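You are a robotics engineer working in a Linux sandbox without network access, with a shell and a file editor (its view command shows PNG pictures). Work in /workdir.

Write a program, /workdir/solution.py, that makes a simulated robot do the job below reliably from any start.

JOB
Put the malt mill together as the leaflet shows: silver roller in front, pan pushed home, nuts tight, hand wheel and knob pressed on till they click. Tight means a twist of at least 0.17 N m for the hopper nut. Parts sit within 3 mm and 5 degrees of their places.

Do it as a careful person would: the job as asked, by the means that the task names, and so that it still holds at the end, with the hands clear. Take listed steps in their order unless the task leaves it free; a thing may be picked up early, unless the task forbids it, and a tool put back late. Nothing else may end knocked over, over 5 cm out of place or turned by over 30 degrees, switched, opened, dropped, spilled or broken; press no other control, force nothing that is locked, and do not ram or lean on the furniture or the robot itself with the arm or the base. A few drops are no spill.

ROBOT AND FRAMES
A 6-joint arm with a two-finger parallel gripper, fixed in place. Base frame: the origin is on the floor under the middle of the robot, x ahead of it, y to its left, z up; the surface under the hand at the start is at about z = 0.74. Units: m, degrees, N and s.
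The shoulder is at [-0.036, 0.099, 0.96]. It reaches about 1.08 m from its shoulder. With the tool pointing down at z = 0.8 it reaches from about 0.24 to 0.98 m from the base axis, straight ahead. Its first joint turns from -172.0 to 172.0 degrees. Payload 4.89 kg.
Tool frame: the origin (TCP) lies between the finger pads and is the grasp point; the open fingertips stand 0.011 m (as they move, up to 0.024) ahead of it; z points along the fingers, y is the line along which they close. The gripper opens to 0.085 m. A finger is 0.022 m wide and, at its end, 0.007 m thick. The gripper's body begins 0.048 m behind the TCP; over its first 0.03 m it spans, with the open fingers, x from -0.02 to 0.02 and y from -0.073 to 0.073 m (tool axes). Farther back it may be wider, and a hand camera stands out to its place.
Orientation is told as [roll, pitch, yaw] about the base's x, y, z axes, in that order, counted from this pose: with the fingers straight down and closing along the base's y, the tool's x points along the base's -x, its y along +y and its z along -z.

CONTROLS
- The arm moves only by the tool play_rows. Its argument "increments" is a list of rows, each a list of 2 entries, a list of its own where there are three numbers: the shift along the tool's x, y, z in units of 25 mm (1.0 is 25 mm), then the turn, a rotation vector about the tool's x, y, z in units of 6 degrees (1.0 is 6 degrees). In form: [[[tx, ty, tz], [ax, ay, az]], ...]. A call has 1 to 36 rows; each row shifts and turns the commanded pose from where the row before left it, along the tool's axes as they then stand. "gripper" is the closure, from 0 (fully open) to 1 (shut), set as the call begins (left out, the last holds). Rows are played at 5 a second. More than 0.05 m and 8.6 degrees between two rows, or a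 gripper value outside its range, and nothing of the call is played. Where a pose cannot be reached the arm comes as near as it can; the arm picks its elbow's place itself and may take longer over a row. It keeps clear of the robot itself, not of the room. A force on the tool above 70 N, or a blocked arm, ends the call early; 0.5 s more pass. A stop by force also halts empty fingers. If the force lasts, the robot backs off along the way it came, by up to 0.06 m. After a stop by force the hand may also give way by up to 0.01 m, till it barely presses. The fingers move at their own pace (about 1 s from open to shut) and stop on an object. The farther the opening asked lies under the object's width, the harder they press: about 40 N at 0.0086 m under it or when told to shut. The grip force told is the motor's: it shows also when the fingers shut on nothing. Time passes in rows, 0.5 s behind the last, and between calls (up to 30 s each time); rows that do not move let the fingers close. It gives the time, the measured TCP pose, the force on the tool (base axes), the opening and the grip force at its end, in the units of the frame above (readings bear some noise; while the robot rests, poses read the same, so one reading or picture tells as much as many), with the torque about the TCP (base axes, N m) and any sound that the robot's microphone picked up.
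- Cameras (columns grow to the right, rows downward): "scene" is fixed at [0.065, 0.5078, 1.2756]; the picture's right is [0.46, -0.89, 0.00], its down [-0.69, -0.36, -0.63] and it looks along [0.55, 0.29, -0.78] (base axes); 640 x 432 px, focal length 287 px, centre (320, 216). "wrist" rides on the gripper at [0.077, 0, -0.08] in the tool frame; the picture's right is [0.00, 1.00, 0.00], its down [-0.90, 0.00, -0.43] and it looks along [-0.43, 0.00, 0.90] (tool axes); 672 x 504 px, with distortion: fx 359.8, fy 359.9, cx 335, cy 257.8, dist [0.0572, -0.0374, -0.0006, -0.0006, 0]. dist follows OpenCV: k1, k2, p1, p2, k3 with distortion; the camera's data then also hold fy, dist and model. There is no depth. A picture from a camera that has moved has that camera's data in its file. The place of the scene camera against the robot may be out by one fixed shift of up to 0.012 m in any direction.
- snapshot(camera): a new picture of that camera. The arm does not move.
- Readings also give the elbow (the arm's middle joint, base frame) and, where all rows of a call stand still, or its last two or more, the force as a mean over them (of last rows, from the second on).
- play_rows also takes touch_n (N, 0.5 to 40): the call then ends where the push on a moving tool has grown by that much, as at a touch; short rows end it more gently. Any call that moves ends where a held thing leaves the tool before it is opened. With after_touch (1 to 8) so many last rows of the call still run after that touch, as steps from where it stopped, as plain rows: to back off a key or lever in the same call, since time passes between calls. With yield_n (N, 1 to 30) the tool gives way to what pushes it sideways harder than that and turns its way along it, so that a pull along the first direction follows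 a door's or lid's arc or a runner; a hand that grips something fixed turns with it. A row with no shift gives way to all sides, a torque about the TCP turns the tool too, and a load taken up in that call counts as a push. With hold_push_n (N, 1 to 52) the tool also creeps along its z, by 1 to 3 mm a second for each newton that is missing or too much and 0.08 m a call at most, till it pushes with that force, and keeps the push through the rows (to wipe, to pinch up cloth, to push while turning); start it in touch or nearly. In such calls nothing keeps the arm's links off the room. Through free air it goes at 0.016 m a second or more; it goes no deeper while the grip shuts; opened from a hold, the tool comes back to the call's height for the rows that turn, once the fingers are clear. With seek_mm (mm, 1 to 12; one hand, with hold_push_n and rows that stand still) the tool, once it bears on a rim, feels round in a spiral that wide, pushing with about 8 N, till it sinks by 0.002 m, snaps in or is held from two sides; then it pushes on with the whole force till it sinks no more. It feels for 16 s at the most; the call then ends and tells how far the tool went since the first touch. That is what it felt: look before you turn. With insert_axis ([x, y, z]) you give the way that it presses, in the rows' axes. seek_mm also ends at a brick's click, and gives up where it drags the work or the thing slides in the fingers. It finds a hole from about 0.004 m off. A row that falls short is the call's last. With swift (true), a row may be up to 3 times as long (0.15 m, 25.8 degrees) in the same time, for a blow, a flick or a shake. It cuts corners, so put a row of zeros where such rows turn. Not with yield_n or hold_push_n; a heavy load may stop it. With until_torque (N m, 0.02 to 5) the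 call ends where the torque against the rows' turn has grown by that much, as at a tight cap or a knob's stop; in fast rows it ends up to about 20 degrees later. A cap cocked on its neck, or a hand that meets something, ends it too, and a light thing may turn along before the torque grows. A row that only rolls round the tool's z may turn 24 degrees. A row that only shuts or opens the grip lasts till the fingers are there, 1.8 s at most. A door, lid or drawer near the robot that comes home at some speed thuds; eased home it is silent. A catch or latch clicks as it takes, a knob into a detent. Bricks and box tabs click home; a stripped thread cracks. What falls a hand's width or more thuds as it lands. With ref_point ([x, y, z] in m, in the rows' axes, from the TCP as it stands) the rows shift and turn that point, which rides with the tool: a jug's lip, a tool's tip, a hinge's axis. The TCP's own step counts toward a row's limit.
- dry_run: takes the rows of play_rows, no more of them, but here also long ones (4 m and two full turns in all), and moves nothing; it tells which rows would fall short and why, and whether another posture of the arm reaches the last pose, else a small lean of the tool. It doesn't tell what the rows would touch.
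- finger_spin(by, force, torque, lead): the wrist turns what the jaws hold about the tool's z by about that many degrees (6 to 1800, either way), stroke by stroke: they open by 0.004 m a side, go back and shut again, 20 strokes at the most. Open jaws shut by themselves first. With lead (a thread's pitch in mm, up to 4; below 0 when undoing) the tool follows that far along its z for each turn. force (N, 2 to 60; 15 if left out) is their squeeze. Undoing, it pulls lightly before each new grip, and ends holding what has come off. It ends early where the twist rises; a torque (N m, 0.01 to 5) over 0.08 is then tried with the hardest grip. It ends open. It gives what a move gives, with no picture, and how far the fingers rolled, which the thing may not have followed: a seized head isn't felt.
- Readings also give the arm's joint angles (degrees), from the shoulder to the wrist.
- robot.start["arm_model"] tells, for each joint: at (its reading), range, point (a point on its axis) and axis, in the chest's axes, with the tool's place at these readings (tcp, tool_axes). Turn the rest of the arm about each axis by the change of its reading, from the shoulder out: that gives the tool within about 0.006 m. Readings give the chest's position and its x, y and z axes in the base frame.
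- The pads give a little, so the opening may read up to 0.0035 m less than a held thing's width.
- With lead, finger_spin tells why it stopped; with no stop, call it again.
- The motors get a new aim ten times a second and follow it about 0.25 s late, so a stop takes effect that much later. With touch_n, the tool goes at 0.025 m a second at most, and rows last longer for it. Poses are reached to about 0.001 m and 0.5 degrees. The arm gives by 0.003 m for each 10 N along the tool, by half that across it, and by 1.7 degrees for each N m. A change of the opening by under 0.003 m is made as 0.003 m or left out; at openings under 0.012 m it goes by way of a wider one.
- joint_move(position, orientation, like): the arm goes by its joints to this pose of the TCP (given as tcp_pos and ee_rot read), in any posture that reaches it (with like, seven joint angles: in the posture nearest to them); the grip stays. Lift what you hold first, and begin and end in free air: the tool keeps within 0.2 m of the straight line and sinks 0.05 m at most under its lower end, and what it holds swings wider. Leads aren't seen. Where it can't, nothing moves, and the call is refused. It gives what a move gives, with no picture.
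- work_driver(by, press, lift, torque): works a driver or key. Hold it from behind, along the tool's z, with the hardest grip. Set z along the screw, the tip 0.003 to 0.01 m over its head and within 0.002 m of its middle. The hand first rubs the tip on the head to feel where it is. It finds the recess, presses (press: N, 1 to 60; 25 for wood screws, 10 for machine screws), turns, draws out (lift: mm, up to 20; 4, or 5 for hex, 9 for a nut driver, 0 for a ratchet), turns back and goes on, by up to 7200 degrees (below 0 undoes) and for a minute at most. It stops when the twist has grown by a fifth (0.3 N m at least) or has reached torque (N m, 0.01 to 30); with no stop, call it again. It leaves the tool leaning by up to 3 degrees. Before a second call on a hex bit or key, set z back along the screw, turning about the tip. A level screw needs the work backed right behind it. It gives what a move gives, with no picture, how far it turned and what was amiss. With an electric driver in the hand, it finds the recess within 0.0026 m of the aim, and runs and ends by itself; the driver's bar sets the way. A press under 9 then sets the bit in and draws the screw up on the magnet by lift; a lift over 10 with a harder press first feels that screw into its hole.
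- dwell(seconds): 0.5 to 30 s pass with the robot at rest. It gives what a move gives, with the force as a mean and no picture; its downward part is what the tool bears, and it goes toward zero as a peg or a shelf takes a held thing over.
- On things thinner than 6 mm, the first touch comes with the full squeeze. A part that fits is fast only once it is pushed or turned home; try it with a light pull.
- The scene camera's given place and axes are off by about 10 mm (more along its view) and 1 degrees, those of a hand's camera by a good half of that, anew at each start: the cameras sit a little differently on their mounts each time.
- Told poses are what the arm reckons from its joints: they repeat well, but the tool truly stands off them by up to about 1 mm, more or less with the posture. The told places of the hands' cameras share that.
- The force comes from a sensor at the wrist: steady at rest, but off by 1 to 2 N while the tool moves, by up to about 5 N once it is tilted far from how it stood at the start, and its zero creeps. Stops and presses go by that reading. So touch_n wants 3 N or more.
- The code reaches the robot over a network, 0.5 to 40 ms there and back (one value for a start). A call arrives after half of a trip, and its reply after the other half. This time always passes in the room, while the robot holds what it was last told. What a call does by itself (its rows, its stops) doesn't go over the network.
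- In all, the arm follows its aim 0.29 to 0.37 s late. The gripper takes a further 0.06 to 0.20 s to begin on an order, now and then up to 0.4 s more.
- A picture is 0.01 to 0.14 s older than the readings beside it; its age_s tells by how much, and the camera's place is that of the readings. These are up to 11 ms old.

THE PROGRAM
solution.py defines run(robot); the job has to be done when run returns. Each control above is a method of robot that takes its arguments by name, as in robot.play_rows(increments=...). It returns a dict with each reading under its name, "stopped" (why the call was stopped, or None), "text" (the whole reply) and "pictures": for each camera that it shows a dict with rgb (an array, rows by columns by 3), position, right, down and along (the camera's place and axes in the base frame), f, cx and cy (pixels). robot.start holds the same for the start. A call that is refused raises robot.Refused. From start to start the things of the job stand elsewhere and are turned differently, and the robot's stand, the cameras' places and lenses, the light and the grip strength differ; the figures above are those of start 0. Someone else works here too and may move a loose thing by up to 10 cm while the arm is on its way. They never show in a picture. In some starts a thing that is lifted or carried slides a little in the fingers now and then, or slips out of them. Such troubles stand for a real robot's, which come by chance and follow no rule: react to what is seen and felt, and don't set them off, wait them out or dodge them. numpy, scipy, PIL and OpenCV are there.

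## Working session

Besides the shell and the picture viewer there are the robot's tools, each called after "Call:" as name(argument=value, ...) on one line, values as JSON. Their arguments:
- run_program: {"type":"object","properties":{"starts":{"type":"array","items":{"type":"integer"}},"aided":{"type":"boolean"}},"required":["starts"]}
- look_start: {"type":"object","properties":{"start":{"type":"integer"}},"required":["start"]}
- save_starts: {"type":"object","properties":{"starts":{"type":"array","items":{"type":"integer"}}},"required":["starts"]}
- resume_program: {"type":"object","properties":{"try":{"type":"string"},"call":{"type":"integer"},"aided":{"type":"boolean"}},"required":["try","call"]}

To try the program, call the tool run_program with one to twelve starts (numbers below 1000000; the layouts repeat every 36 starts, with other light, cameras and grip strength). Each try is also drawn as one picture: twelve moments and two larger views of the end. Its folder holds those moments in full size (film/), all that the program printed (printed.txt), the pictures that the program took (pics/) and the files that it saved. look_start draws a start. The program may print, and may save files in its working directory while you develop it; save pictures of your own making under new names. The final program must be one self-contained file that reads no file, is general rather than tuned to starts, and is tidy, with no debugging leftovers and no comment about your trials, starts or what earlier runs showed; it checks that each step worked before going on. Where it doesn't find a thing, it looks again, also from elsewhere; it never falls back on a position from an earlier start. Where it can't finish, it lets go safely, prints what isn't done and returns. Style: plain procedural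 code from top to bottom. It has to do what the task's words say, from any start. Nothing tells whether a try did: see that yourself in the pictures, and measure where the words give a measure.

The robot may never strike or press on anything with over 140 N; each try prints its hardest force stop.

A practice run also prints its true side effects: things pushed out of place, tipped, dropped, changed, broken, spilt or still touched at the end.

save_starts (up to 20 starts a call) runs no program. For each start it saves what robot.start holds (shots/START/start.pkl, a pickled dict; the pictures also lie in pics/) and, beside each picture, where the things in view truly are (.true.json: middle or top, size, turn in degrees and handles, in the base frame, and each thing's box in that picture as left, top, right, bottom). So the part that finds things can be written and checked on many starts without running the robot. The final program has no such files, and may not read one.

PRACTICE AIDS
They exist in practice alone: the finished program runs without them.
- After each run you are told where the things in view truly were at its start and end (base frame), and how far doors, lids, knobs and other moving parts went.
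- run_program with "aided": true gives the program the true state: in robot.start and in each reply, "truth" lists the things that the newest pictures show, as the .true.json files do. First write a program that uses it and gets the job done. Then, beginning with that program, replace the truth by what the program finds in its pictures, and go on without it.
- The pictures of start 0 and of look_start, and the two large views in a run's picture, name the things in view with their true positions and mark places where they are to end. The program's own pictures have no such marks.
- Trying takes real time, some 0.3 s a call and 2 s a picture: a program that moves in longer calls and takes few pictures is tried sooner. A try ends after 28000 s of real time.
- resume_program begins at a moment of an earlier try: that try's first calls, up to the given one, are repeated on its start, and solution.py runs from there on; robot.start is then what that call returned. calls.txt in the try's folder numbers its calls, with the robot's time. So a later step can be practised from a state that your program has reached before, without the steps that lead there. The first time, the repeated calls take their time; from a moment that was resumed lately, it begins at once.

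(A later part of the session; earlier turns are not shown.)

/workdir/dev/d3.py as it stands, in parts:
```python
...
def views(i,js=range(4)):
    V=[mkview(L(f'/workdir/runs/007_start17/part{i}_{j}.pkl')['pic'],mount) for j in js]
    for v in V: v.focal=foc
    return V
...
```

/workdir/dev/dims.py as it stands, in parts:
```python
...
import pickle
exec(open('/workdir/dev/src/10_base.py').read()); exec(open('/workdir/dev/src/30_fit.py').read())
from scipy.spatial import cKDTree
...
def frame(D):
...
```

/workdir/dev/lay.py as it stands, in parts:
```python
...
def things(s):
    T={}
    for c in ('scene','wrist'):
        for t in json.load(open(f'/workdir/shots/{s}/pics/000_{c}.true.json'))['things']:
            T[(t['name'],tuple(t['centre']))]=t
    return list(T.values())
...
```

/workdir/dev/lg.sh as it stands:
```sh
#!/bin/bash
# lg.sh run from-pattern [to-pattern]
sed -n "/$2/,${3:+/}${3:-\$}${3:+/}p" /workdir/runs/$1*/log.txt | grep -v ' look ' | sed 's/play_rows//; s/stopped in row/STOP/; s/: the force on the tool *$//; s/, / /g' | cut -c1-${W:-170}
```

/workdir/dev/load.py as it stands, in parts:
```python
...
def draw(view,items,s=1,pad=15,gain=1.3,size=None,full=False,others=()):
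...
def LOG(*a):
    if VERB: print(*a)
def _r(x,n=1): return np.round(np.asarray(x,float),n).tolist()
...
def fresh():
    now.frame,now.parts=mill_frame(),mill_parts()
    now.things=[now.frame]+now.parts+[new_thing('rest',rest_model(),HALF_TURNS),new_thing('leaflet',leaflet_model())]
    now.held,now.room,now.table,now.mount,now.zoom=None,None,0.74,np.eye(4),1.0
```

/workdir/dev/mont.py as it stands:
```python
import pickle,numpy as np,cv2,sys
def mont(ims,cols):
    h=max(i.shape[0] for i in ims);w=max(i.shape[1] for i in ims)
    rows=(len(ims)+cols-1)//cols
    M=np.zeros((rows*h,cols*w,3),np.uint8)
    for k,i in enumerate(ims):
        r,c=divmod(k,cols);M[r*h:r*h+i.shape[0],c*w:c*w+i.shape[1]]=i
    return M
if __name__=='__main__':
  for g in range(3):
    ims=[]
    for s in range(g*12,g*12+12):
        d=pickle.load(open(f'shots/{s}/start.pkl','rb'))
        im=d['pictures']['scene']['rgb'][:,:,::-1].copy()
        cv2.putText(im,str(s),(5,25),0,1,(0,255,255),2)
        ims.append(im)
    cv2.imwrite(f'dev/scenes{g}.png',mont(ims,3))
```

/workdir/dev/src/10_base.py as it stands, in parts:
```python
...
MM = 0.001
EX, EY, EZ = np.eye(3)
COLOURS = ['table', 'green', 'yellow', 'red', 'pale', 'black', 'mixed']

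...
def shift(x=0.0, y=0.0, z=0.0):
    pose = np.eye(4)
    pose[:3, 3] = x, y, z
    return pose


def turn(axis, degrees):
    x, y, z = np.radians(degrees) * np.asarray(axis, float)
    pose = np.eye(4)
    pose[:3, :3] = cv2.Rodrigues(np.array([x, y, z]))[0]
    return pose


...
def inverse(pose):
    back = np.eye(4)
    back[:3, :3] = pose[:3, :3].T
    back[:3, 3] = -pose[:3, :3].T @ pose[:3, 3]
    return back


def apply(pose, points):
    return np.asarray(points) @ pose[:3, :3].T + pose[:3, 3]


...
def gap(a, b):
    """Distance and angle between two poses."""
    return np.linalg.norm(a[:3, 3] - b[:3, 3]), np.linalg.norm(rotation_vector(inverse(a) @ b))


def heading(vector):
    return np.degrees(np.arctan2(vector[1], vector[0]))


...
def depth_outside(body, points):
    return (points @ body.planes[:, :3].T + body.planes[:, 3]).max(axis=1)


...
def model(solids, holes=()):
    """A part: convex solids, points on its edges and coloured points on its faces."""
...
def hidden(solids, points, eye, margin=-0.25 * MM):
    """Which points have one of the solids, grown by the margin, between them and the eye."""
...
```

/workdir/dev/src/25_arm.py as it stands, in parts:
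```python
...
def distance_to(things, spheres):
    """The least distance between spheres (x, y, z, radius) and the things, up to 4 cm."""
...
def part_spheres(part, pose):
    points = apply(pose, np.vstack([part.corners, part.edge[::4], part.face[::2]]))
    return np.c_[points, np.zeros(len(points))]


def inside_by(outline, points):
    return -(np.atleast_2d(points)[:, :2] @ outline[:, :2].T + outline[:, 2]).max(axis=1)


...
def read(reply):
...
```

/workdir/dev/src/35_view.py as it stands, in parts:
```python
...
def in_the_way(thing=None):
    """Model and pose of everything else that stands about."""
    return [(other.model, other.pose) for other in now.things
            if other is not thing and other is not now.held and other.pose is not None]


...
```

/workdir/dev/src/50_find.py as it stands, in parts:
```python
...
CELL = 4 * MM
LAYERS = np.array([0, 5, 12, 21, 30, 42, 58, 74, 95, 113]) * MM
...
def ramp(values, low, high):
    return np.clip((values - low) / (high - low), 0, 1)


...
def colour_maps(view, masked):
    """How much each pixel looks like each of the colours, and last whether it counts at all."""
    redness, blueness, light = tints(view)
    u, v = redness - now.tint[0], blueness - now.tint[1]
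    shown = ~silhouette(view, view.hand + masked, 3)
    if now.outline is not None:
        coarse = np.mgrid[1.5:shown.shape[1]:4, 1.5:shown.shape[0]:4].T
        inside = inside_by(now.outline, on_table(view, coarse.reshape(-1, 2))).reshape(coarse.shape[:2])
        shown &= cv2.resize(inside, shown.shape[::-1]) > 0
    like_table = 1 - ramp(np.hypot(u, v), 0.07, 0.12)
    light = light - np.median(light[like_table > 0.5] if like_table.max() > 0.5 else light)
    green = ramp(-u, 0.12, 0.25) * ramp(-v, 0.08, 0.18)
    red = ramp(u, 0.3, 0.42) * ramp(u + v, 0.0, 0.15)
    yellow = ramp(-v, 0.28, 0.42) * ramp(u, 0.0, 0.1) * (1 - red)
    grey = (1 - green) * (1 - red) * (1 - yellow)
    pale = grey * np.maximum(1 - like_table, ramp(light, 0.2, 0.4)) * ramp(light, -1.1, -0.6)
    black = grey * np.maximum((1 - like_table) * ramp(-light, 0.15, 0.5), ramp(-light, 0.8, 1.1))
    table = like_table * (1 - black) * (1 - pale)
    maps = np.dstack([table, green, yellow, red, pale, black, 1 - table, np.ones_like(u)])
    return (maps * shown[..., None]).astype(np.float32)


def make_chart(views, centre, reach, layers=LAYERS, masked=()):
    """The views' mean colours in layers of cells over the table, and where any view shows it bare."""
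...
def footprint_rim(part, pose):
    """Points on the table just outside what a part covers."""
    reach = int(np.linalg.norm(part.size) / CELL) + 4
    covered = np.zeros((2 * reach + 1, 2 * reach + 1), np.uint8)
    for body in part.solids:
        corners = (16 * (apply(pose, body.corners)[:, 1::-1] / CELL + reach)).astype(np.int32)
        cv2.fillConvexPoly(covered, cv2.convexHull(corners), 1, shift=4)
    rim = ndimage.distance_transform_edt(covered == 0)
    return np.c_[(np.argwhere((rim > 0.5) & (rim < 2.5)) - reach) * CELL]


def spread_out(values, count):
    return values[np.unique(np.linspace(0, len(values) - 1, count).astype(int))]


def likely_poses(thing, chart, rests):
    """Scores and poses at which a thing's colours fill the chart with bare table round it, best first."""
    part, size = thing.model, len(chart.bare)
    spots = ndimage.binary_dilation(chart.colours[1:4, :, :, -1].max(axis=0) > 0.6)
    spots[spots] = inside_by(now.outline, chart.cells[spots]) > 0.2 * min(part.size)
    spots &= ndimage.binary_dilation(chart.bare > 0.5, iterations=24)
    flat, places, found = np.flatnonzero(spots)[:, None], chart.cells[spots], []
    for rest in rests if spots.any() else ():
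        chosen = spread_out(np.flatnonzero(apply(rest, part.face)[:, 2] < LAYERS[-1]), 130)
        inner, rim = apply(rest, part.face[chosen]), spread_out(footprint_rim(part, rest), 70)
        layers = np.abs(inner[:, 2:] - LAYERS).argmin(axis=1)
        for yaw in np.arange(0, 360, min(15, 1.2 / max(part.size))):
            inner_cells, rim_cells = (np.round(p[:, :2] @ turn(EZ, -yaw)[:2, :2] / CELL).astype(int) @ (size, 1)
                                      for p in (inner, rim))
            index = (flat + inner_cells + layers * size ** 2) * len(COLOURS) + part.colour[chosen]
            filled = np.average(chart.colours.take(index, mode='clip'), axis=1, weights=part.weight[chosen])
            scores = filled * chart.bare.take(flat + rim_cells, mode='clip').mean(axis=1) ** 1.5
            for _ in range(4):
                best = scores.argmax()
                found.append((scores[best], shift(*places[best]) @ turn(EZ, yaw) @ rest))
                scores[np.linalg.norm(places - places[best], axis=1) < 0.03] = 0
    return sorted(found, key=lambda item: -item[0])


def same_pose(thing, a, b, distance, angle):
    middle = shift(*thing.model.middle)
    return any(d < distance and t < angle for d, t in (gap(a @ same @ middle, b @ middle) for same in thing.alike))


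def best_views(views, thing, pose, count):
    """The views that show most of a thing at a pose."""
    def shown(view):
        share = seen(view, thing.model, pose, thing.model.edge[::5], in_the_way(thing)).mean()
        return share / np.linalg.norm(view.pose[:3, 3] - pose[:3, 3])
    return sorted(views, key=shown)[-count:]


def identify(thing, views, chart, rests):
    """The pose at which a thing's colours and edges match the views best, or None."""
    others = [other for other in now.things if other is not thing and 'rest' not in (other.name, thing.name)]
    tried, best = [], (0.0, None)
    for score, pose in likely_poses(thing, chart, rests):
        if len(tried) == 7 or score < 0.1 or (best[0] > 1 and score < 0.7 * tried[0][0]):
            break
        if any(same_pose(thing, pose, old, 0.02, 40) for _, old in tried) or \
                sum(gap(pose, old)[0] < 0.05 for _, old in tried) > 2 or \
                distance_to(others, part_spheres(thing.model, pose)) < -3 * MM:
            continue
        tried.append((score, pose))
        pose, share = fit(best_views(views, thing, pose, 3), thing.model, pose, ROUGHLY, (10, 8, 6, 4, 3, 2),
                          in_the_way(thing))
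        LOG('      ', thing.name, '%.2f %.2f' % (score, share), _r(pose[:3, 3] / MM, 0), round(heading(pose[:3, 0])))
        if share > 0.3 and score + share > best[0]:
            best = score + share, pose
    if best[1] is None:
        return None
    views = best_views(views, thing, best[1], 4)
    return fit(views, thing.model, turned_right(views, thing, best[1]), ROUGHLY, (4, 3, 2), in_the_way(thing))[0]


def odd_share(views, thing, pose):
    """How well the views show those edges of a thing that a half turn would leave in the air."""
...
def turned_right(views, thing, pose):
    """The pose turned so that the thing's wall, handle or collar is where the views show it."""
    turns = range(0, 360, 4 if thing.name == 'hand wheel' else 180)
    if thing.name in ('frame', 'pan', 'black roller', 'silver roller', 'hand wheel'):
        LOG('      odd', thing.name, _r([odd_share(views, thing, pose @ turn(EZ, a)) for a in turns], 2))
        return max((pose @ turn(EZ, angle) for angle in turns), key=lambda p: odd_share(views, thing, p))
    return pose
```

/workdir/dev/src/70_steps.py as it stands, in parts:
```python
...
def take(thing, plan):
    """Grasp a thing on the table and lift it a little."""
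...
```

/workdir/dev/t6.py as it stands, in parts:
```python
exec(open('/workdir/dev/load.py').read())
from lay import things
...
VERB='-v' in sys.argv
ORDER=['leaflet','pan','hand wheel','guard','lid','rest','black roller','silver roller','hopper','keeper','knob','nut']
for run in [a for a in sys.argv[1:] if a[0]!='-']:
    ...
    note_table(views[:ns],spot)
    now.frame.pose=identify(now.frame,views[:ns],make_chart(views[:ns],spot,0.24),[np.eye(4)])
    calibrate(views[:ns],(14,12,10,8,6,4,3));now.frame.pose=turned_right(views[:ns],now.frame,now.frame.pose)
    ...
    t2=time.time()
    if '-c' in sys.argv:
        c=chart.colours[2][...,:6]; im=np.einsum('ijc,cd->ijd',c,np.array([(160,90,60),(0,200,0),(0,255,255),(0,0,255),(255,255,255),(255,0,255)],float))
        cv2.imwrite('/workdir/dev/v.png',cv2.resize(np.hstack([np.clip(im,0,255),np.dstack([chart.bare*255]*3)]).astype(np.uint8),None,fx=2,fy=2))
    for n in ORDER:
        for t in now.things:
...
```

```bash
cd /workdir && python3 - <<'E'
p='dev/src/50_find.py';s=open(p).read()
s=s.replace("""        chosen = spread_out(np.flatnonzero(apply(rest, part.face)[:, 2] < LAYERS[-1]), 130)
        inner, rim = apply(rest, part.face[chosen]), spread_out(footprint_rim(part, rest), 70)
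""","""        inner, rim = apply(rest, part.face), footprint_rim(part, rest)
        chosen = spread_out(np.flatnonzero((inner[:, 2] < LAYERS[-1]) & (inner[:, 1] < shown_depth)), 130)
        inner, rim = inner[chosen], spread_out(rim[rim[:, 1] < shown_depth], 70)
""").replace("""    part, size = thing.model, len(chart.bare)
""","""    part, size = thing.model, len(chart.bare)
    shown_depth = 0.04 if thing.name == 'leaflet' else np.inf
    bare = chart.bare.copy()
    if now.rest.pose is not None and 'roller' in thing.name:
        bare[depth_outside(now.rest.model.bound, apply(inverse(now.rest.pose), chart.cells.reshape(-1, 3)))
             .reshape(bare.shape) < 2 * CELL] = 1
""").replace("filled * chart.bare.take(","filled * bare.take(").replace("for _ in range(4):\n                best","for _ in range(5):\n                best")
s=s.replace("""        if len(tried) == 7 or score < 0.1 or (best[0] > 1 and score < 0.7 * tried[0][0]):
            break
        if any(same_pose(thing, pose, old, 0.02, 40) for _, old in tried) or \\
                sum(gap(pose, old)[0] < 0.05 for _, old in tried) > 2 or \\
                distance_to(others, part_spheres(thing.model, pose)) < -3 * MM:
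            continue
        tried.append((score, pose))
""","""        if len(tried) == 20 or score < 0.1 or best[0] > score + 0.85:
            break
        if any(same_pose(thing, pose, old, 0.015, 25) for old in tried) or \\
                sum(gap(pose, old)[0] < 0.05 for old in tried) > 4 or \\
                distance_to(others, part_spheres(thing.model, pose)) < -3 * MM:
            continue
        tried.append(pose)
""").replace("if share > 0.3 and score + share > best[0]:\n            best = score + share, pose","if share > 0.3 and score + 1.5 * share > best[0]:\n            best = score + 1.5 * share, pose")
s=s.replace("LOG('      odd', thing.name, _r([odd_share(views, thing, pose @ turn(EZ, a)) for a in turns], 2))","LOG('      odd', thing.name, _r([odd_share(views, thing, pose @ turn(EZ, a)) for a in (0, 180)], 2))")
open(p,'w').write(s)
p='dev/t6.py';s=open(p).read()
s=s.replace("ORDER=['leaflet','pan','hand wheel','guard','lid','rest','black roller','silver roller','hopper','keeper','knob','nut']","ORDER=['leaflet','pan','hand wheel','guard','lid','rest','hopper','black roller','silver roller','keeper','knob','nut']")
open(p,'w').write(s)
p='dev/load.py';s=open(p).read()
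s=s.replace("    now.held,now.room,now.table,now.mount,now.zoom=None,None,0.74,np.eye(4),1.0\n","    now.held,now.room,now.table,now.mount,now.zoom=None,None,0.74,np.eye(4),1.0\n    now.rest=now.things[-2]\n")
open(p,'w').write(s)
E
python3 dev/t6.py 008_start1 -v | cut -c1-420; python3 dev/t6.py 008_start27 008_start4 017 020
```

```text
       frame 0.79 0.35 [515.0, 567.0, 742.0] 136
       frame 0.78 0.48 [512.0, 564.0, 744.0] -45
      odd frame [0.18, 0.39]
      odd frame [0.75, 0.27]
      odd frame [0.71, 0.28]
       leaflet 0.91 1.00 [788.0, 543.0, 744.0] -47
       pan 0.79 0.76 [266.0, 664.0, 740.0] -42
      odd pan [0.82, 0.09]
       hand wheel 0.74 0.82 [546.0, 280.0, 739.0] -146
      odd hand wheel [0.76, 0.27]
       guard 0.44 0.80 [151.0, 715.0, 740.0] -82
       lid 0.82 0.61 [102.0, 885.0, 739.0] -42
       rest 0.77 0.74 [642.0, 392.0, 736.0] -56
       hopper 0.57 0.73 [533.0, 814.0, 738.0] -169
       black roller 0.70 0.57 [677.0, 415.0, 746.0] 124
      odd black roller [0.65, 0.14]
       silver roller 0.80 0.65 [609.0, 369.0, 745.0] -56
      odd silver roller [0.72, 0.19]
       keeper 0.81 0.88 [378.0, 481.0, 739.0] 154
       keeper 0.81 0.88 [642.0, 207.0, 739.0] 123
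       knob 0.76 0.81 [316.0, 785.0, 739.0] -87
       nut 0.74 0.79 [441.0, 440.0, 739.0] 174
       nut 0.71 0.75 [392.0, 616.0, 739.0] 34
008_start1 tint [-0.2, 0.18] t 4.6 1.6 6.8 ['leaflet [0.79, 0.54] -46']
008_start27 tint [-0.11, 0.07] t 4.2 1.6 6.7 ['leaflet [0.65, 0.52] -48']
008_start4 tint [-0.21, 0.13] t 4.4 1.4 9.2 ['hopper 16.0 2', 'rest 5.2 0', 'leaflet [0.77, 0.5] -57']
017_start17 tint [-0.16, 0.17] t 3.2 1.1 9.5 ['leaflet [0.67, 0.59] -44']
020_start15 tint [-0.13, 0.12] t 3.3 1.1 6.9 ['leaflet [0.71, 0.58] -43']
```

```bash
cd /workdir && python3 - <<'E'
p='dev/t6.py';s=open(p).read()
s+="""    for a in sys.argv:
        if a.startswith('-s'):
            t=[t for t in now.things if t.name==a[2:]][0]
            cv2.imwrite('/workdir/dev/v.png',mont([draw(v,[(t.model,t.pose)],size=380,pad=40,others=in_the_way(t)) for v in best_views(views,t,t.pose,4)],4))
            print([(_r(p[:3,3]/MM),heading(p[:3,0])) for n,p in truth if n==t.name])
"""
open(p,'w').write(s)
E
python3 dev/t6.py 008_start4 -v -shopper | grep -v odd
```

```text
       frame 0.59 0.49 [461.0, 720.0, 729.0] 49
       frame 0.54 0.52 [461.0, 720.0, 729.0] -131
       frame 0.49 0.22 [449.0, 692.0, 741.0] -41
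       frame 0.49 0.23 [451.0, 695.0, 740.0] 139
       frame 0.48 0.22 [438.0, 668.0, 740.0] -33
       leaflet 0.92 0.97 [767.0, 505.0, 745.0] -58
       pan 0.81 0.86 [262.0, 685.0, 740.0] -53
       hand wheel 0.68 0.87 [558.0, 254.0, 739.0] 126
       guard 0.50 0.87 [124.0, 692.0, 741.0] -31
       lid 0.77 0.79 [61.0, 789.0, 740.0] -57
       rest 0.79 0.80 [554.0, 464.0, 737.0] -73
       hopper 0.48 0.33 [265.0, 672.0, 739.0] 112
       hopper 0.46 0.33 [264.0, 680.0, 738.0] -49
       hopper 0.46 0.28 [245.0, 692.0, 739.0] 19
       hopper 0.45 0.29 [262.0, 683.0, 740.0] -13
       hopper 0.45 0.28 [253.0, 700.0, 739.0] -114
       hopper 0.45 0.21 [330.0, 918.0, 739.0] 12
       hopper 0.45 0.19 [328.0, 927.0, 739.0] -156
       hopper 0.44 0.25 [319.0, 901.0, 738.0] 144
       hopper 0.44 0.27 [357.0, 867.0, 740.0] 6
       hopper 0.43 0.21 [533.0, 460.0, 740.0] 149
       hopper 0.43 0.32 [533.0, 458.0, 740.0] -89
       hopper 0.43 0.37 [349.0, 869.0, 745.0] -31
       hopper 0.43 0.29 [296.0, 905.0, 740.0] 145
       hopper 0.43 0.20 [522.0, 453.0, 740.0] -123
       hopper 0.42 0.21 [685.0, 641.0, 740.0] -110
       hopper 0.42 0.22 [357.0, 854.0, 742.0] 44
       hopper 0.42 0.30 [516.0, 443.0, 740.0] -76
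       hopper 0.42 0.27 [317.0, 900.0, 739.0] 100
       hopper 0.41 0.26 [527.0, 457.0, 740.0] -177
       hopper 0.40 0.20 [368.0, 878.0, 741.0] -73
       black roller 0.68 0.63 [594.0, 476.0, 745.0] 107
       silver roller 0.79 0.63 [516.0, 452.0, 746.0] -72
       keeper 0.85 0.91 [374.0, 545.0, 740.0] 139
       keeper 0.85 0.00 [374.0, 545.0, 740.0] 139
       keeper 0.84 0.87 [448.0, 357.0, 739.0] -92
       knob 0.84 0.82 [197.0, 759.0, 740.0] 91
       nut 0.69 0.78 [331.0, 612.0, 740.0] 176
       nut 0.65 0.00 [331.0, 611.0, 740.0] -105
       nut 0.65 0.84 [354.0, 391.0, 740.0] -135
008_start4 tint [-0.21, 0.13] t 4.9 1.5 9.4 ['hopper 16.0 2', 'rest 5.2 0', 'leaflet [0.77, 0.5] -57']
[([339.0, 881.0, 740.0], np.float64(147.0))]
```

View /workdir/dev/v.png

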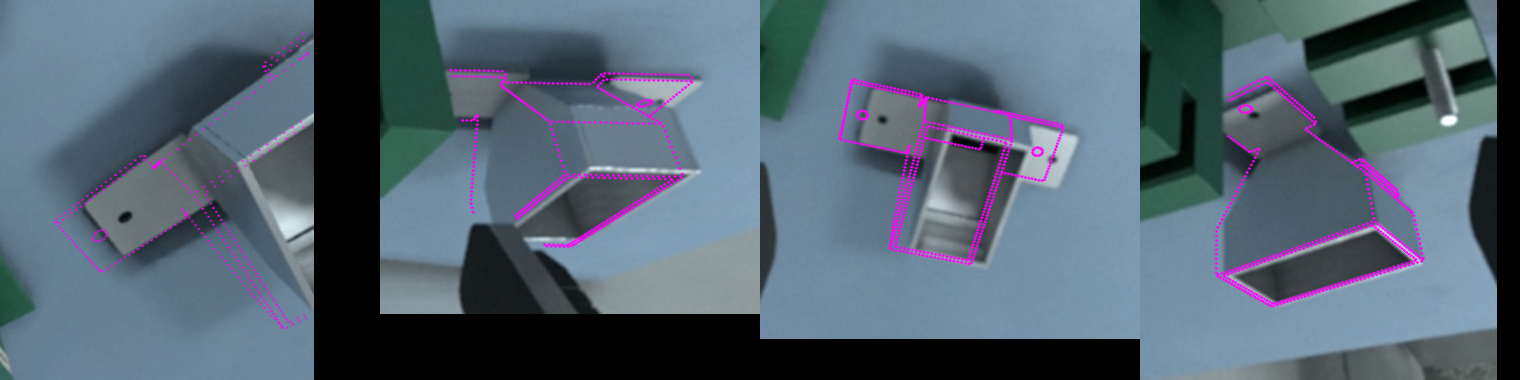

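```bash
cd /workdir && python3 - <<'E'
p='dev/src/10_base.py';s=open(p).read()
s=s.replace("'black', 'mixed']","'black', 'edge', 'mixed']")
open(p,'w').write(s)
p='dev/src/50_find.py';s=open(p).read()
s=s.replace("""    maps = np.dstack([table, green, yellow, red, pale, black, 1 - table, np.ones_like(u)])
""","""    slope = np.linalg.norm(cv2.morphologyEx(view.smooth, cv2.MORPH_GRADIENT, np.ones((3, 3))), axis=2)
    edge = cv2.blur(cv2.dilate(ramp(slope - 6 * view.noise, 8, 45), np.ones((3, 3))), (3, 3))
    maps = np.dstack([table, green, yellow, red, pale, black, edge, 1 - table, np.ones_like(u)])
""")
a=s.index("def likely_poses");b=s.index("def same_pose")
s=s[:a]+'''def template(thing, rest):
    """Points (x, y, layer, colour, weight) on a thing's faces, on its upper edges and round its foot."""
    part = thing.model
    upper = part.edge[~hidden(part.solids, part.edge, apply(inverse(rest), EZ))]
    groups = [(apply(rest, part.face), part.colour, part.weight), (apply(rest, upper), COLOURS.index('edge'), 1),
              (footprint_rim(part, rest), 0, 1)]
    for points, colour, weight in groups:
        rows = np.column_stack(np.broadcast_arrays(*points.T[:2], np.abs(points[:, 2:] - LAYERS).argmin(axis=1),
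                                                   colour, weight))
        rows = rows[(points[:, 2] < LAYERS[-1] + CELL) & ((points[:, 1] < 0.04) | (thing.name != 'leaflet'))]
        yield rows[np.unique(np.linspace(0, len(rows) - 1, 90).astype(int))]


def likely_poses(thing, chart, rests):
    """Scores and poses at which a thing's colours and edges fit the chart with bare table round it."""
    size, colours = len(chart.bare), chart.colours.copy()
    colours[0, :, :, 0] = chart.bare
    if now.rest.pose is not None and 'roller' in thing.name:
        beside = depth_outside(now.rest.model.bound, apply(inverse(now.rest.pose), chart.cells.reshape(-1, 3)))
        colours[0, beside.reshape(size, size) < 2 * CELL, 0] = 1
    spots = ndimage.binary_dilation(colours[1:4, :, :, -1].max(axis=0) > 0.5)
    spots[spots] = inside_by(now.outline, chart.cells[spots]) > 0.2 * min(thing.model.size)
    spots &= ndimage.binary_dilation(chart.bare > 0.5, iterations=24)
    flat, places, found = np.flatnonzero(spots)[:, None], chart.cells[spots], []

    def mean_under(rows, yaw):
        cells = np.round(rows[:, :2] @ turn(EZ, -yaw)[:2, :2] / CELL) @ (size, 1) + rows[:, 2] * size ** 2
        index = flat * len(COLOURS) + (cells * len(COLOURS) + rows[:, 3]).astype(int)
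        return colours.take(index, mode='clip') @ (rows[:, 4] / rows[:, 4].sum()).astype(np.float32)

    for rest in rests if spots.any() else ():
        faces, edges, rim = template(thing, rest)
        period = 360 / len(thing.alike) if len(rests) == 1 and len(thing.alike) < 30 else 360
        for yaw in np.arange(0, period, min(15, 1.2 / max(thing.model.size))):
            scores = np.sqrt(mean_under(faces, yaw)) * mean_under(edges, yaw) * mean_under(rim, yaw)
            for _ in range(5):
                best = scores.argmax()
                found.append((scores[best], shift(*places[best]) @ turn(EZ, yaw) @ rest))
                scores[np.linalg.norm(places - places[best], axis=1) < 0.03] = 0
    return sorted(found, key=lambda item: -item[0])


def overlaps(thing, pose):
    """Whether a thing at a pose would stand where another is known to be."""
    points = apply(pose, thing.model.face)
    return any((depth_outside(other.model.bound, apply(inverse(other.pose), points)) < -MM).mean() > 0.1
               for other in now.things if other is not thing and other is not now.held and other.pose is not None
               and not ('roller' in thing.name + other.name and 'rest' in (thing.name, other.name)))


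'''+s[b:]
s=s.replace("""def spread_out(values, count):
    return values[np.unique(np.linspace(0, len(values) - 1, count).astype(int))]


""","")
s=s.replace("return np.c_[(np.argwhere((rim > 0.5) & (rim < 2.5)) - reach) * CELL]","return (np.argwhere((rim > 0.5) & (rim < 2.5)) - reach) @ np.eye(2, 3) * CELL")
s=s.replace("""    others = [other for other in now.things if other is not thing and 'rest' not in (other.name, thing.name)]
""","").replace("""                sum(gap(pose, old)[0] < 0.05 for old in tried) > 4 or \\
                distance_to(others, part_spheres(thing.model, pose)) < -3 * MM:""","""                sum(gap(pose, old)[0] < 0.05 for old in tried) > 4 or overlaps(thing, pose):""")
s=s.replace("return share / np.linalg.norm(view.pose[:3, 3] - pose[:3, 3])","return share / np.linalg.norm(view.pose[:3, 3] - pose[:3, 3]) ** 0.4")
open(p,'w').write(s)
E
python3 dev/t6.py 008_start4 -v | grep -v odd; python3 dev/t6.py 008_start1 008_start27 017 020
```

```text
       frame 0.25 0.33 [459.0, 716.0, 735.0] 46
       frame 0.25 0.36 [453.0, 720.0, 735.0] -131
       frame 0.18 0.24 [470.0, 711.0, 740.0] -108
       frame 0.18 0.20 [445.0, 703.0, 740.0] 73
       frame 0.17 0.21 [433.0, 691.0, 741.0] -86
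       frame 0.16 0.19 [475.0, 753.0, 739.0] -26
       frame 0.15 0.23 [491.0, 700.0, 739.0] 87
       frame 0.15 0.19 [474.0, 753.0, 740.0] 153
       frame 0.14 0.21 [453.0, 657.0, 739.0] -6
       frame 0.14 0.19 [419.0, 706.0, 740.0] 66
       frame 0.14 0.19 [511.0, 791.0, 738.0] -129
       frame 0.14 0.20 [521.0, 790.0, 739.0] 57
       frame 0.13 0.18 [503.0, 757.0, 741.0] -49
       frame 0.13 0.22 [428.0, 667.0, 740.0] -27
       frame 0.13 0.17 [286.0, 664.0, 739.0] 2
       frame 0.12 0.21 [401.0, 662.0, 741.0] 0
       frame 0.12 0.20 [397.0, 722.0, 741.0] -54
       frame 0.12 0.19 [380.0, 701.0, 740.0] -48
       frame 0.12 0.18 [490.0, 804.0, 738.0] -91
       frame 0.12 0.22 [505.0, 680.0, 739.0] 101
       leaflet 0.80 0.98 [768.0, 505.0, 745.0] -58
       pan 0.79 0.86 [262.0, 685.0, 739.0] -53
       hand wheel 0.50 0.88 [559.0, 253.0, 739.0] 126
       guard 0.53 0.86 [124.0, 692.0, 740.0] 148
       lid 0.63 0.77 [61.0, 789.0, 739.0] 123
       rest 0.52 0.84 [555.0, 463.0, 735.0] 107
       hopper 0.28 0.39 [350.0, 899.0, 739.0] 148
       hopper 0.23 0.32 [527.0, 447.0, 739.0] 88
       hopper 0.22 0.28 [525.0, 450.0, 740.0] 125
       hopper 0.21 0.47 [341.0, 875.0, 741.0] 154
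       hopper 0.21 0.21 [336.0, 916.0, 739.0] 3
       hopper 0.21 0.22 [330.0, 914.0, 739.0] 57
       hopper 0.19 0.23 [331.0, 900.0, 739.0] 80
       black roller 0.52 0.66 [594.0, 476.0, 745.0] 107
       silver roller 0.51 0.60 [516.0, 451.0, 745.0] -72
       keeper 0.58 0.86 [449.0, 356.0, 739.0] 88
       keeper 0.52 0.81 [374.0, 544.0, 739.0] 139
       knob 0.74 0.83 [198.0, 759.0, 740.0] 0
       nut 0.59 0.84 [354.0, 390.0, 739.0] 0
       nut 0.58 0.78 [331.0, 612.0, 740.0] -4
008_start4 tint [-0.21, 0.13] t 7.8 1.7 5.4 ['hopper 3.3 4', 'rest 5.8 0', 'leaflet [0.77, 0.5] -57']
008_start1 tint [-0.2, 0.18] t 4.3 1.7 3.9 ['leaflet [0.79, 0.54] -46']
008_start27 tint [-0.11, 0.07] t 3.8 1.6 4.1 ['leaflet [0.66, 0.52] -48']Traceback (most recent call last):
  File "/workdir/dev/t6.py", line 18, in <module>
    calibrate(views[:ns],(14,12,10,8,6,4,3));now.frame.pose=turned_right(views[:ns],now.frame,now.frame.pose)
    ~~~~~~~~~^^^^^^^^^^^^^^^^^^^^^^^^^^^^^^^
  File "/workdir/dev/src/35_view.py", line 59, in calibrate
    0, 0, frame.pose[2, 3] - TABLE_HEIGHT, 0]
          ~~~~~~~~~~^^^^^^
TypeError: 'NoneType' object is not subscriptable
```

```bash
cd /workdir && python3 - <<'E'
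p='dev/t6.py';s=open(p).read()
s=s.replace("now.frame.pose=identify(now.frame,views[:ns],make_chart(views[:ns],spot,0.24),[np.eye(4)])","one=best_views(views[:ns],now.frame,shift(*spot),1);now.frame.pose=identify(now.frame,one,make_chart(one,spot,0.24),[np.eye(4)])")
a=s.index("    if '-c' in sys.argv");b=s.index("    for n in ORDER")
s=s[:a]+"""    for a in sys.argv:
      if a.startswith('-c'):
        p=[p for n,p in truth if n==a[2:]][0];i,j=((p[:2,3]-chart.cells[0,0,:2])/CELL).astype(int);W=(slice(i-35,i+35),slice(j-35,j+35))
        ims=[]
        for k in (1,3,5,7): ims.append(np.einsum('ijc,cd->ijd',chart.colours[k][W][...,:6],np.array([(160,90,60),(0,200,0),(0,255,255),(0,0,255),(255,255,255),(255,0,255)],float)))
        for k in (1,3,5,7): ims.append(np.dstack([chart.colours[k][W][...,6]*255]*3))
        cv2.imwrite('/workdir/dev/v.png',cv2.resize(mont([np.clip(i,0,255).astype(np.uint8) for i in ims],4),None,fx=4,fy=4))
"""+s[b:]
open(p,'w').write(s)
E
python3 dev/t6.py 008_start4 -v -chopper | grep 'frame\|hopper'; python3 dev/t6.py 008_start1 008_start27 017 020 -v | grep 'frame\|tint'
```

```text
       frame 0.23 0.43 [453.0, 720.0, 736.0] 49
       frame 0.22 0.46 [453.0, 720.0, 735.0] -131
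       frame 0.18 0.23 [420.0, 710.0, 740.0] -107
       frame 0.18 0.23 [448.0, 699.0, 740.0] -151
       frame 0.18 0.24 [432.0, 722.0, 740.0] -100
       frame 0.15 0.18 [386.0, 748.0, 740.0] -74
       frame 0.15 0.26 [396.0, 724.0, 740.0] -49
       frame 0.13 0.22 [449.0, 759.0, 740.0] -172
       frame 0.13 0.16 [456.0, 635.0, 740.0] -47
       frame 0.13 0.22 [398.0, 686.0, 740.0] 86
       frame 0.13 0.20 [461.0, 751.0, 740.0] 16
       frame 0.13 0.27 [371.0, 683.0, 740.0] -2
       frame 0.12 0.24 [478.0, 702.0, 740.0] 80
       frame 0.12 0.16 [480.0, 759.0, 740.0] 159
       frame 0.12 0.24 [342.0, 699.0, 740.0] -1
       frame 0.12 0.17 [428.0, 673.0, 740.0] -35
       frame 0.11 0.25 [514.0, 689.0, 740.0] 124
       frame 0.11 0.23 [374.0, 740.0, 740.0] 110
       frame 0.11 0.15 [487.0, 757.0, 740.0] -20
       frame 0.11 0.20 [486.0, 667.0, 740.0] 1
      odd frame [0.4, 0.31]
      odd frame [0.76, 0.27]
      odd frame [0.77, 0.2]
       hopper 0.28 0.39 [350.0, 899.0, 739.0] 148
       hopper 0.23 0.32 [527.0, 447.0, 740.0] 88
       hopper 0.22 0.28 [525.0, 450.0, 740.0] 126
       hopper 0.21 0.20 [337.0, 916.0, 739.0] 3
       hopper 0.21 0.23 [331.0, 913.0, 739.0] 57
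       hopper 0.21 0.47 [341.0, 875.0, 741.0] 153
       hopper 0.19 0.23 [331.0, 899.0, 740.0] 80
008_start4 tint [-0.21, 0.13] t 4.3 1.5 4.9 ['hopper 3.2 4', 'rest 6.1 0', 'leaflet [0.77, 0.5] -57']
       frame 0.22 0.71 [516.0, 566.0, 744.0] 135
      odd frame [0.69, 0.46]
      odd frame [0.77, 0.21]
      odd frame [0.78, 0.28]
008_start1 tint [-0.2, 0.18] t 3.6 1.9 5.5 ['leaflet [0.79, 0.54] -47']
       frame 0.14 0.18 [330.0, 588.0, 740.0] -41
       frame 0.14 0.37 [340.0, 571.0, 740.0] -48
       frame 0.13 0.17 [322.0, 605.0, 740.0] 151
       frame 0.13 0.15 [360.0, 588.0, 740.0] 144
       frame 0.13 0.16 [338.0, 599.0, 740.0] -12
       frame 0.12 0.14 [335.0, 650.0, 740.0] -136
       frame 0.11 0.16 [384.0, 632.0, 740.0] -151
       frame 0.11 0.14 [336.0, 639.0, 740.0] -107
       frame 0.11 0.12 [536.0, 691.0, 740.0] -136
       frame 0.10 0.14 [389.0, 630.0, 740.0] 23
       frame 0.10 0.15 [355.0, 661.0, 740.0] -122
       frame 0.10 0.20 [291.0, 633.0, 740.0] 124
      odd frame [0.46, 0.0]
      odd frame [0.65, 0.15]
      odd frame [0.83, 0.16]
008_start27 tint [-0.11, 0.07] t 4.5 1.9 5.2 ['leaflet [0.66, 0.52] -48']
       frame 0.28 0.74 [469.0, 530.0, 742.0] 63
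      odd frame [0.1, 0.66]
      odd frame [0.86, 0.16]
      odd frame [0.81, 0.14]
017_start17 tint [-0.16, 0.17] t 2.7 1.2 6.3 ['leaflet [0.67, 0.59] -44']
       frame 0.17 0.20 [554.0, 602.0, 740.0] 16
       frame 0.16 0.20 [546.0, 623.0, 740.0] 53
       frame 0.16 0.18 [529.0, 632.0, 740.0] -143
       frame 0.15 0.19 [559.0, 602.0, 740.0] -172
       frame 0.14 0.22 [388.0, 719.0, 740.0] -64
       frame 0.14 0.20 [450.0, 666.0, 740.0] -44
       frame 0.13 0.20 [514.0, 647.0, 740.0] 175
       frame 0.13 0.23 [449.0, 629.0, 740.0] -20
       frame 0.13 0.22 [399.0, 721.0, 740.0] 136
       frame 0.13 0.23 [518.0, 563.0, 740.0] 129
       frame 0.13 0.19 [411.0, 696.0, 740.0] 151
       frame 0.13 0.20 [452.0, 640.0, 740.0] 159
       frame 0.13 0.60 [458.0, 621.0, 744.0] 140
      odd frame [0.23, 0.56]
      odd frame [0.93, 0.18]
      odd frame [0.86, 0.16]
020_start15 tint [-0.13, 0.12] t 3.5 1.2 4.8 ['leaflet [0.71, 0.59] -43']
```

View /workdir/dev/v.png

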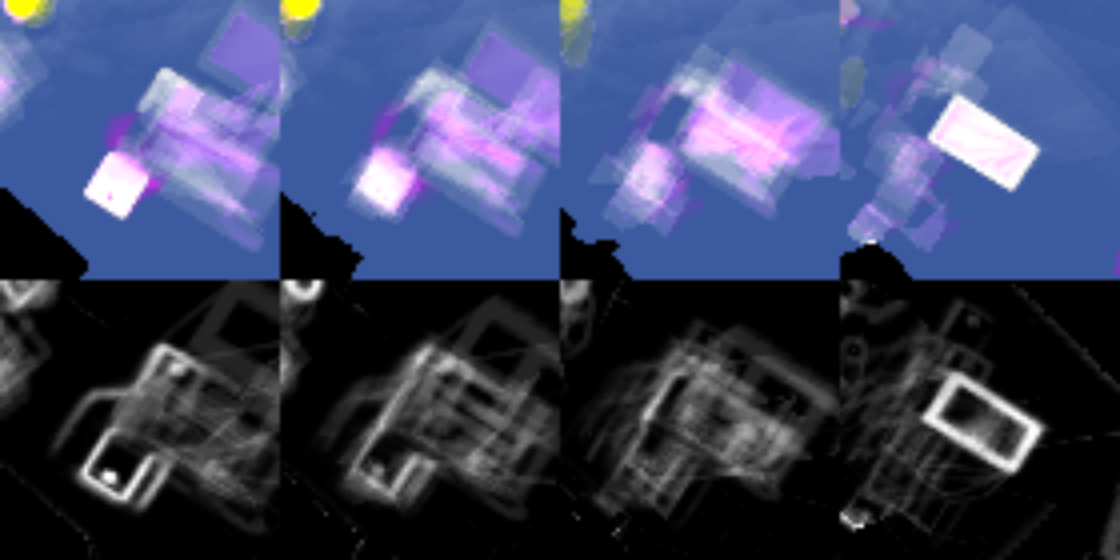

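```bash
cd /workdir && python3 - <<'E'
p='dev/src/50_find.py';s=open(p).read()
s=s.replace("spots = ndimage.binary_dilation(colours[1:4, :, :, -1].max(axis=0) > 0.5)","spots = ndimage.binary_dilation(colours[LAYERS < thing.model.size[2] + CELL, :, :, -1].max(axis=0) > 0.5)")
s=s.replace("scores = np.sqrt(mean_under(faces, yaw)) * mean_under(edges, yaw) * mean_under(rim, yaw)","scores = mean_under(faces, yaw) ** 0.6 * (0.2 + 0.8 * mean_under(edges, yaw)) * mean_under(rim, yaw)")
s+='''

def find_frame(views, spot):
    """Where the frame stands near a spot, as far as an uncalibrated camera tells; or None."""
    frame = now.frame
    clearest = best_views(views, frame, shift(*spot), 1)
    likely = likely_poses(frame, make_chart(views, spot, 0.26), [np.eye(4)])[:8]
    fits = [fit(clearest, frame.model, pose, (0.01, 0.01, 0.01, 0.5, 0.5, 8), (14, 10, 8, 6, 4, 3))
            for _, pose in likely]
    LOG('      frame', [(_r(a[0], 2), _r(b[1], 2)) for a, b in zip(likely, fits)])
    pose, share = max(fits, key=lambda found: found[1], default=(None, 0))
    return shift(*pose[:2, 3], now.table) @ turn(EZ, heading(pose[:3, 0])) if share > 0.4 else None
'''
open(p,'w').write(s)
p='dev/t6.py';s=open(p).read()
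s=s.replace("one=best_views(views[:ns],now.frame,shift(*spot),1);now.frame.pose=identify(now.frame,one,make_chart(one,spot,0.24),[np.eye(4)])","now.frame.pose=find_frame(views[:ns],spot)")
open(p,'w').write(s)
E
python3 dev/t6.py 008_start4 008_start1 008_start27 017 020 -v | grep 'frame\|tint\|hopper'
```

```text
      frame [(0.33, 0.3), (0.31, 0.75), (0.3, 0.7), (0.3, 0.74), (0.29, 0.26), (0.28, 0.36), (0.27, 0.24), (0.27, 0.26)]
      odd frame [0.57, 0.25]
      odd frame [0.9, 0.18]
       hopper 0.44 0.72 [339.0, 882.0, 740.0] 148
008_start4 tint [-0.21, 0.13] t 4.1 1.6 5.0 ['rest 5.7 0', 'leaflet [0.77, 0.5] -57']
      frame [(0.5, 0.73), (0.49, 0.73), (0.48, 0.72), (0.48, 0.72), (0.42, 0.26), (0.4, 0.26), (0.39, 0.26), (0.39, 0.24)]
      odd frame [0.77, 0.25]
      odd frame [0.79, 0.28]
       hopper 0.54 0.75 [533.0, 814.0, 738.0] 11
008_start1 tint [-0.2, 0.18] t 4.3 1.8 5.4 ['leaflet [0.79, 0.54] -47']
      frame [(0.43, 0.76), (0.4, 0.73), (0.39, 0.73), (0.37, 0.44), (0.33, 0.33), (0.32, 0.24), (0.32, 0.27), (0.31, 0.32)]
      odd frame [0.8, 0.13]
      odd frame [0.81, 0.15]
       hopper 0.47 0.83 [213.0, 725.0, 739.0] 145
008_start27 tint [-0.11, 0.07] t 4.0 1.7 5.2 ['leaflet [0.66, 0.52] -48']
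      frame [(0.4, 0.34), (0.39, 0.76), (0.39, 0.53), (0.39, 0.76), (0.38, 0.71), (0.36, 0.71), (0.34, 0.26), (0.32, 0.25)]
      odd frame [0.83, 0.11]
      odd frame [0.86, 0.12]
       hopper 0.46 0.84 [307.0, 712.0, 739.0] 74
017_start17 tint [-0.16, 0.17] t 3.1 1.1 6.3 ['leaflet [0.67, 0.59] -44']
      frame [(0.45, 0.72), (0.41, 0.66), (0.41, 0.72), (0.41, 0.34), (0.38, 0.25), (0.35, 0.24), (0.34, 0.24), (0.34, 0.24)]
      odd frame [0.9, 0.18]
      odd frame [0.86, 0.17]
       hopper 0.50 0.78 [326.0, 776.0, 740.0] 148
020_start15 tint [-0.13, 0.12] t 3.4 1.3 5.0 ['leaflet [0.71, 0.59] -43']
```

```bash
cd /workdir && for r in 022 023; do echo "== $r"; sed -n '/^def run/,$p' runs/${r}_start15/solution.py; done; W=200 dev/lg.sh 023 'take' | head -30; W=260 dev/lg.sh 023 'take' | tail -22
```

```text
== 022
def run(robot):
    _init(robot); _load('/workdir/runs/020_start15/state_p5.pkl')
    part=now.parts[6]
    seat=_get(part)
    line_up(seat,(0,0,20)); _way(seat)
    feed((0,0,-20),0.5,force=4); _way(seat)
    Fi=now.frame.pose[:3,:3].T
    z0=(inverse(now.frame.pose)@now.tool)[2,3]
    base=now.frame.pose@shift(*seat[:2,3],z0)@turn(EZ,0)@FINGERS_DOWN
    if base[:3,0]@now.tool[:3,0]<0: base=base@turn(EZ,180)
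    now.held=None;part.pose=None
    LOG('room',[(a,round(clearance(base@turn(EZ,a),35)*1e3,1)) for a in range(0,50,5)])
    move(base@turn(EZ,-20),gripper=closure(33)) if False else None
    total=0
    for k in range(60):
        set_fingers(33)
        move(base@turn(EZ,-25))
        f0,t0=now.force,now.torque
        poses=[now.aim]+line(now.aim,base@turn(EZ,25),angle=12.5)
        ok=play(poses,gripper=closure(21),until_torque=0.15)
        total+=50
        LOG('stroke',k,'F',_r(Fi@(now.force-f0)),'Tz %.3f'%(now.torque-t0)[2],'grip',now.reply['finger_force'],now.opening,'at',_d(base,now.tool),[ (t['centre'],t['yaw']) for t in now.robot.truth if t['name']=='hopper nut' and t['centre'][2]>0.8] if k%6==0 else '')
        if k%6==5: look()
        if not ok: LOG(now.reply['stopped']); break
    _save('n')
== 023
def run(robot):
    _init(robot); _load('/workdir/runs/022_start15/state_n.pkl')
    part=now.parts[6]; seat=part.seats[0]
    z0=(inverse(now.frame.pose)@now.tool)[2,3]
    base=now.frame.pose@shift(*seat[:2,3],z0)@FINGERS_DOWN
    set_fingers(33); look()
    LOG([ (t['centre'],t['yaw']) for t in now.robot.truth if t['name']=='hopper nut' and t['centre'][2]>0.8])
    settle(base@turn(EZ,-22))
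    play([],rest=3); t0=now.torque
    set_fingers(0)
    out=[]
    for k in range(44):
        move(now.aim@turn(EZ,1.0))
        out.append((_d(base,now.tool)[5],round(float((now.torque-t0)[2]),2)))
        if 'crack' in now.reply['text']: LOG(now.reply['text']); break
    LOG(out)
    set_fingers(33); look()
    LOG([ (t['centre'],t['yaw']) for t in now.robot.truth if t['name']=='hopper nut' and t['centre'][2]>0.8],[ (t['centre'],t['yaw']) for t in now.robot.truth if t['name']=='mill frame'])
```

```bash
cd /workdir && W=330 dev/lg.sh 024 'plan knob' | grep -v 'gripper\|touch_n' | head -40; head -c 1500 runs/024_start15/printed.txt; tail -5 runs/024_start15/calls.txt | cut -c1-200
```

```text
 675.1 plan knob (2.57 [-0.71 0.0 -0.71] [0.54 -0.46 -0.71])
 675.1 > take knob
 682.2    fit ['knob'] moved [0.5 0.3 0.0 0.0 0.0 -4.4] share 0.73
 687.6    fit ['knob'] moved [0.1 -0.2 0.2 -0.0 0.0 -0.0] share 0.81
 690.8    in hand [0.8 0.3 -1.2 0.0 -0.1 0.0] share 0.97
 690.8 > line_up
 700.7    fit ['frame'] moved [-1.0 0.2 -0.4 -0.1 -0.0 0.6] share 0.82
 700.7    in hand [1.2 0.2 -1.9 0.0 -4.0 0.0] share 0.84
 703.0 way [21.7 -0.1 0.5]
 717.5 #421  1 {} F [-4.5 1.3 3.6] T [0.22 0.0 0.22] w 27.5  {'heard': 'snap'}
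 729.0 [([14.6 0.4 -0.5] [-6.0 -0.0 1.0]) ([14.2 0.5 -0.9] [-9.0 0.0 2.0]) ([13.9 0.4 -0.8] [-10.0 1.0 3.0]) ([13.9 0.4 -0.8] [-11.0 -1.0 3.0]) ([13.4 0.3 -1.3] [-13.0 1.0 3.0]) ([12.9 0.3 -1.7] [-14.0 1.0 4.0]) ([12.9 0.2 -1.9] [-16.0 -1.0 5.0]) ([5.9 -0.1 0.0] [-3.0 1.0 4.0]) ([5.2 -0.1 -0.1] [-3.0 1.0 3.0]) ([3.6 0.1 0.0] [-3
 729.0 > release
 732.9    fit ['frame'] moved [3.4 -0.3 0.1 -0.0 0.0 -0.2] share 0.89
 732.9    fit ['knob'] moved [1.4 -0.4 1.9 -0.1 0.1 0.0] share 0.89
 732.9 STATE p10 call 438
 732.9 plan hand wheel (2.14 [0.71 0.0 -0.71] [-0.54 0.45 -0.71])
 732.9 > take hand wheel
 738.4    fit ['hand wheel'] moved [-0.0 -0.1 -0.0 -0.0 -0.0 -0.1] share 0.93
 743.9    fit ['hand wheel'] moved [-0.5 0.3 0.3 -0.0 -0.0 -0.2] share 0.93
 747.1    in hand [-0.4 0.2 -0.6 0.4 -0.0 -0.2] share 0.86
 747.1 > line_up
 753.8    fit ['frame'] moved [0.1 0.6 0.4 -0.0 0.0 0.3] share 0.75
 753.8    in hand [3.1 0.5 0.7 2.4 -1.7 1.8] share 0.88
 758.3 way [-21.6 -0.5 0.3]
 774.5 #470  1 {} F [2.4 -2.4 -0.8] T [0.05 0.13 0.14] w 22.0  {'heard': 'snap'}
 784.3 [([-13.7 -0.7 0.0] [1.0 0.0 -0.0]) ([-11.9 -0.9 0.3] [1.0 0.0 0.0]) ([-11.5 -0.5 -0.5] [1.0 -0.0 0.0]) ([-9.9 -0.9 -0.4] [1.0 0.0 0.0]) ([-9.1 -0.3 -0.3] [1.0 -0.0 1.0]) ([-8.3 -1.1 -0.2] [1.0 -1.0 1.0]) ([-7.6 -0.5 -0.0] [0.0 0.0 1.0]) ([-6.2 -0.6 -0.2] [1.0 -0.0 1.0]) ([-5.5 -0.4 -0.2] [1.0 0.0 0.0]) ([-4.0 -0.6 -0.5] [
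 784.3 > release
 788.0    fit ['frame'] moved [-1.4 -0.1 -0.1 0.0 0.0 -0.5] share 0.78
 788.0    fit ['hand wheel'] moved [-0.3 0.5 -0.2 -0.0 0.1 0.2] share 0.85
 788.0 STATE p11 call 485
481 784.3 s play_rows
482 784.3 s snapshot
483 786.3 s play_rows
484 788.0 s play_rows
485 788.0 s snapshot
```

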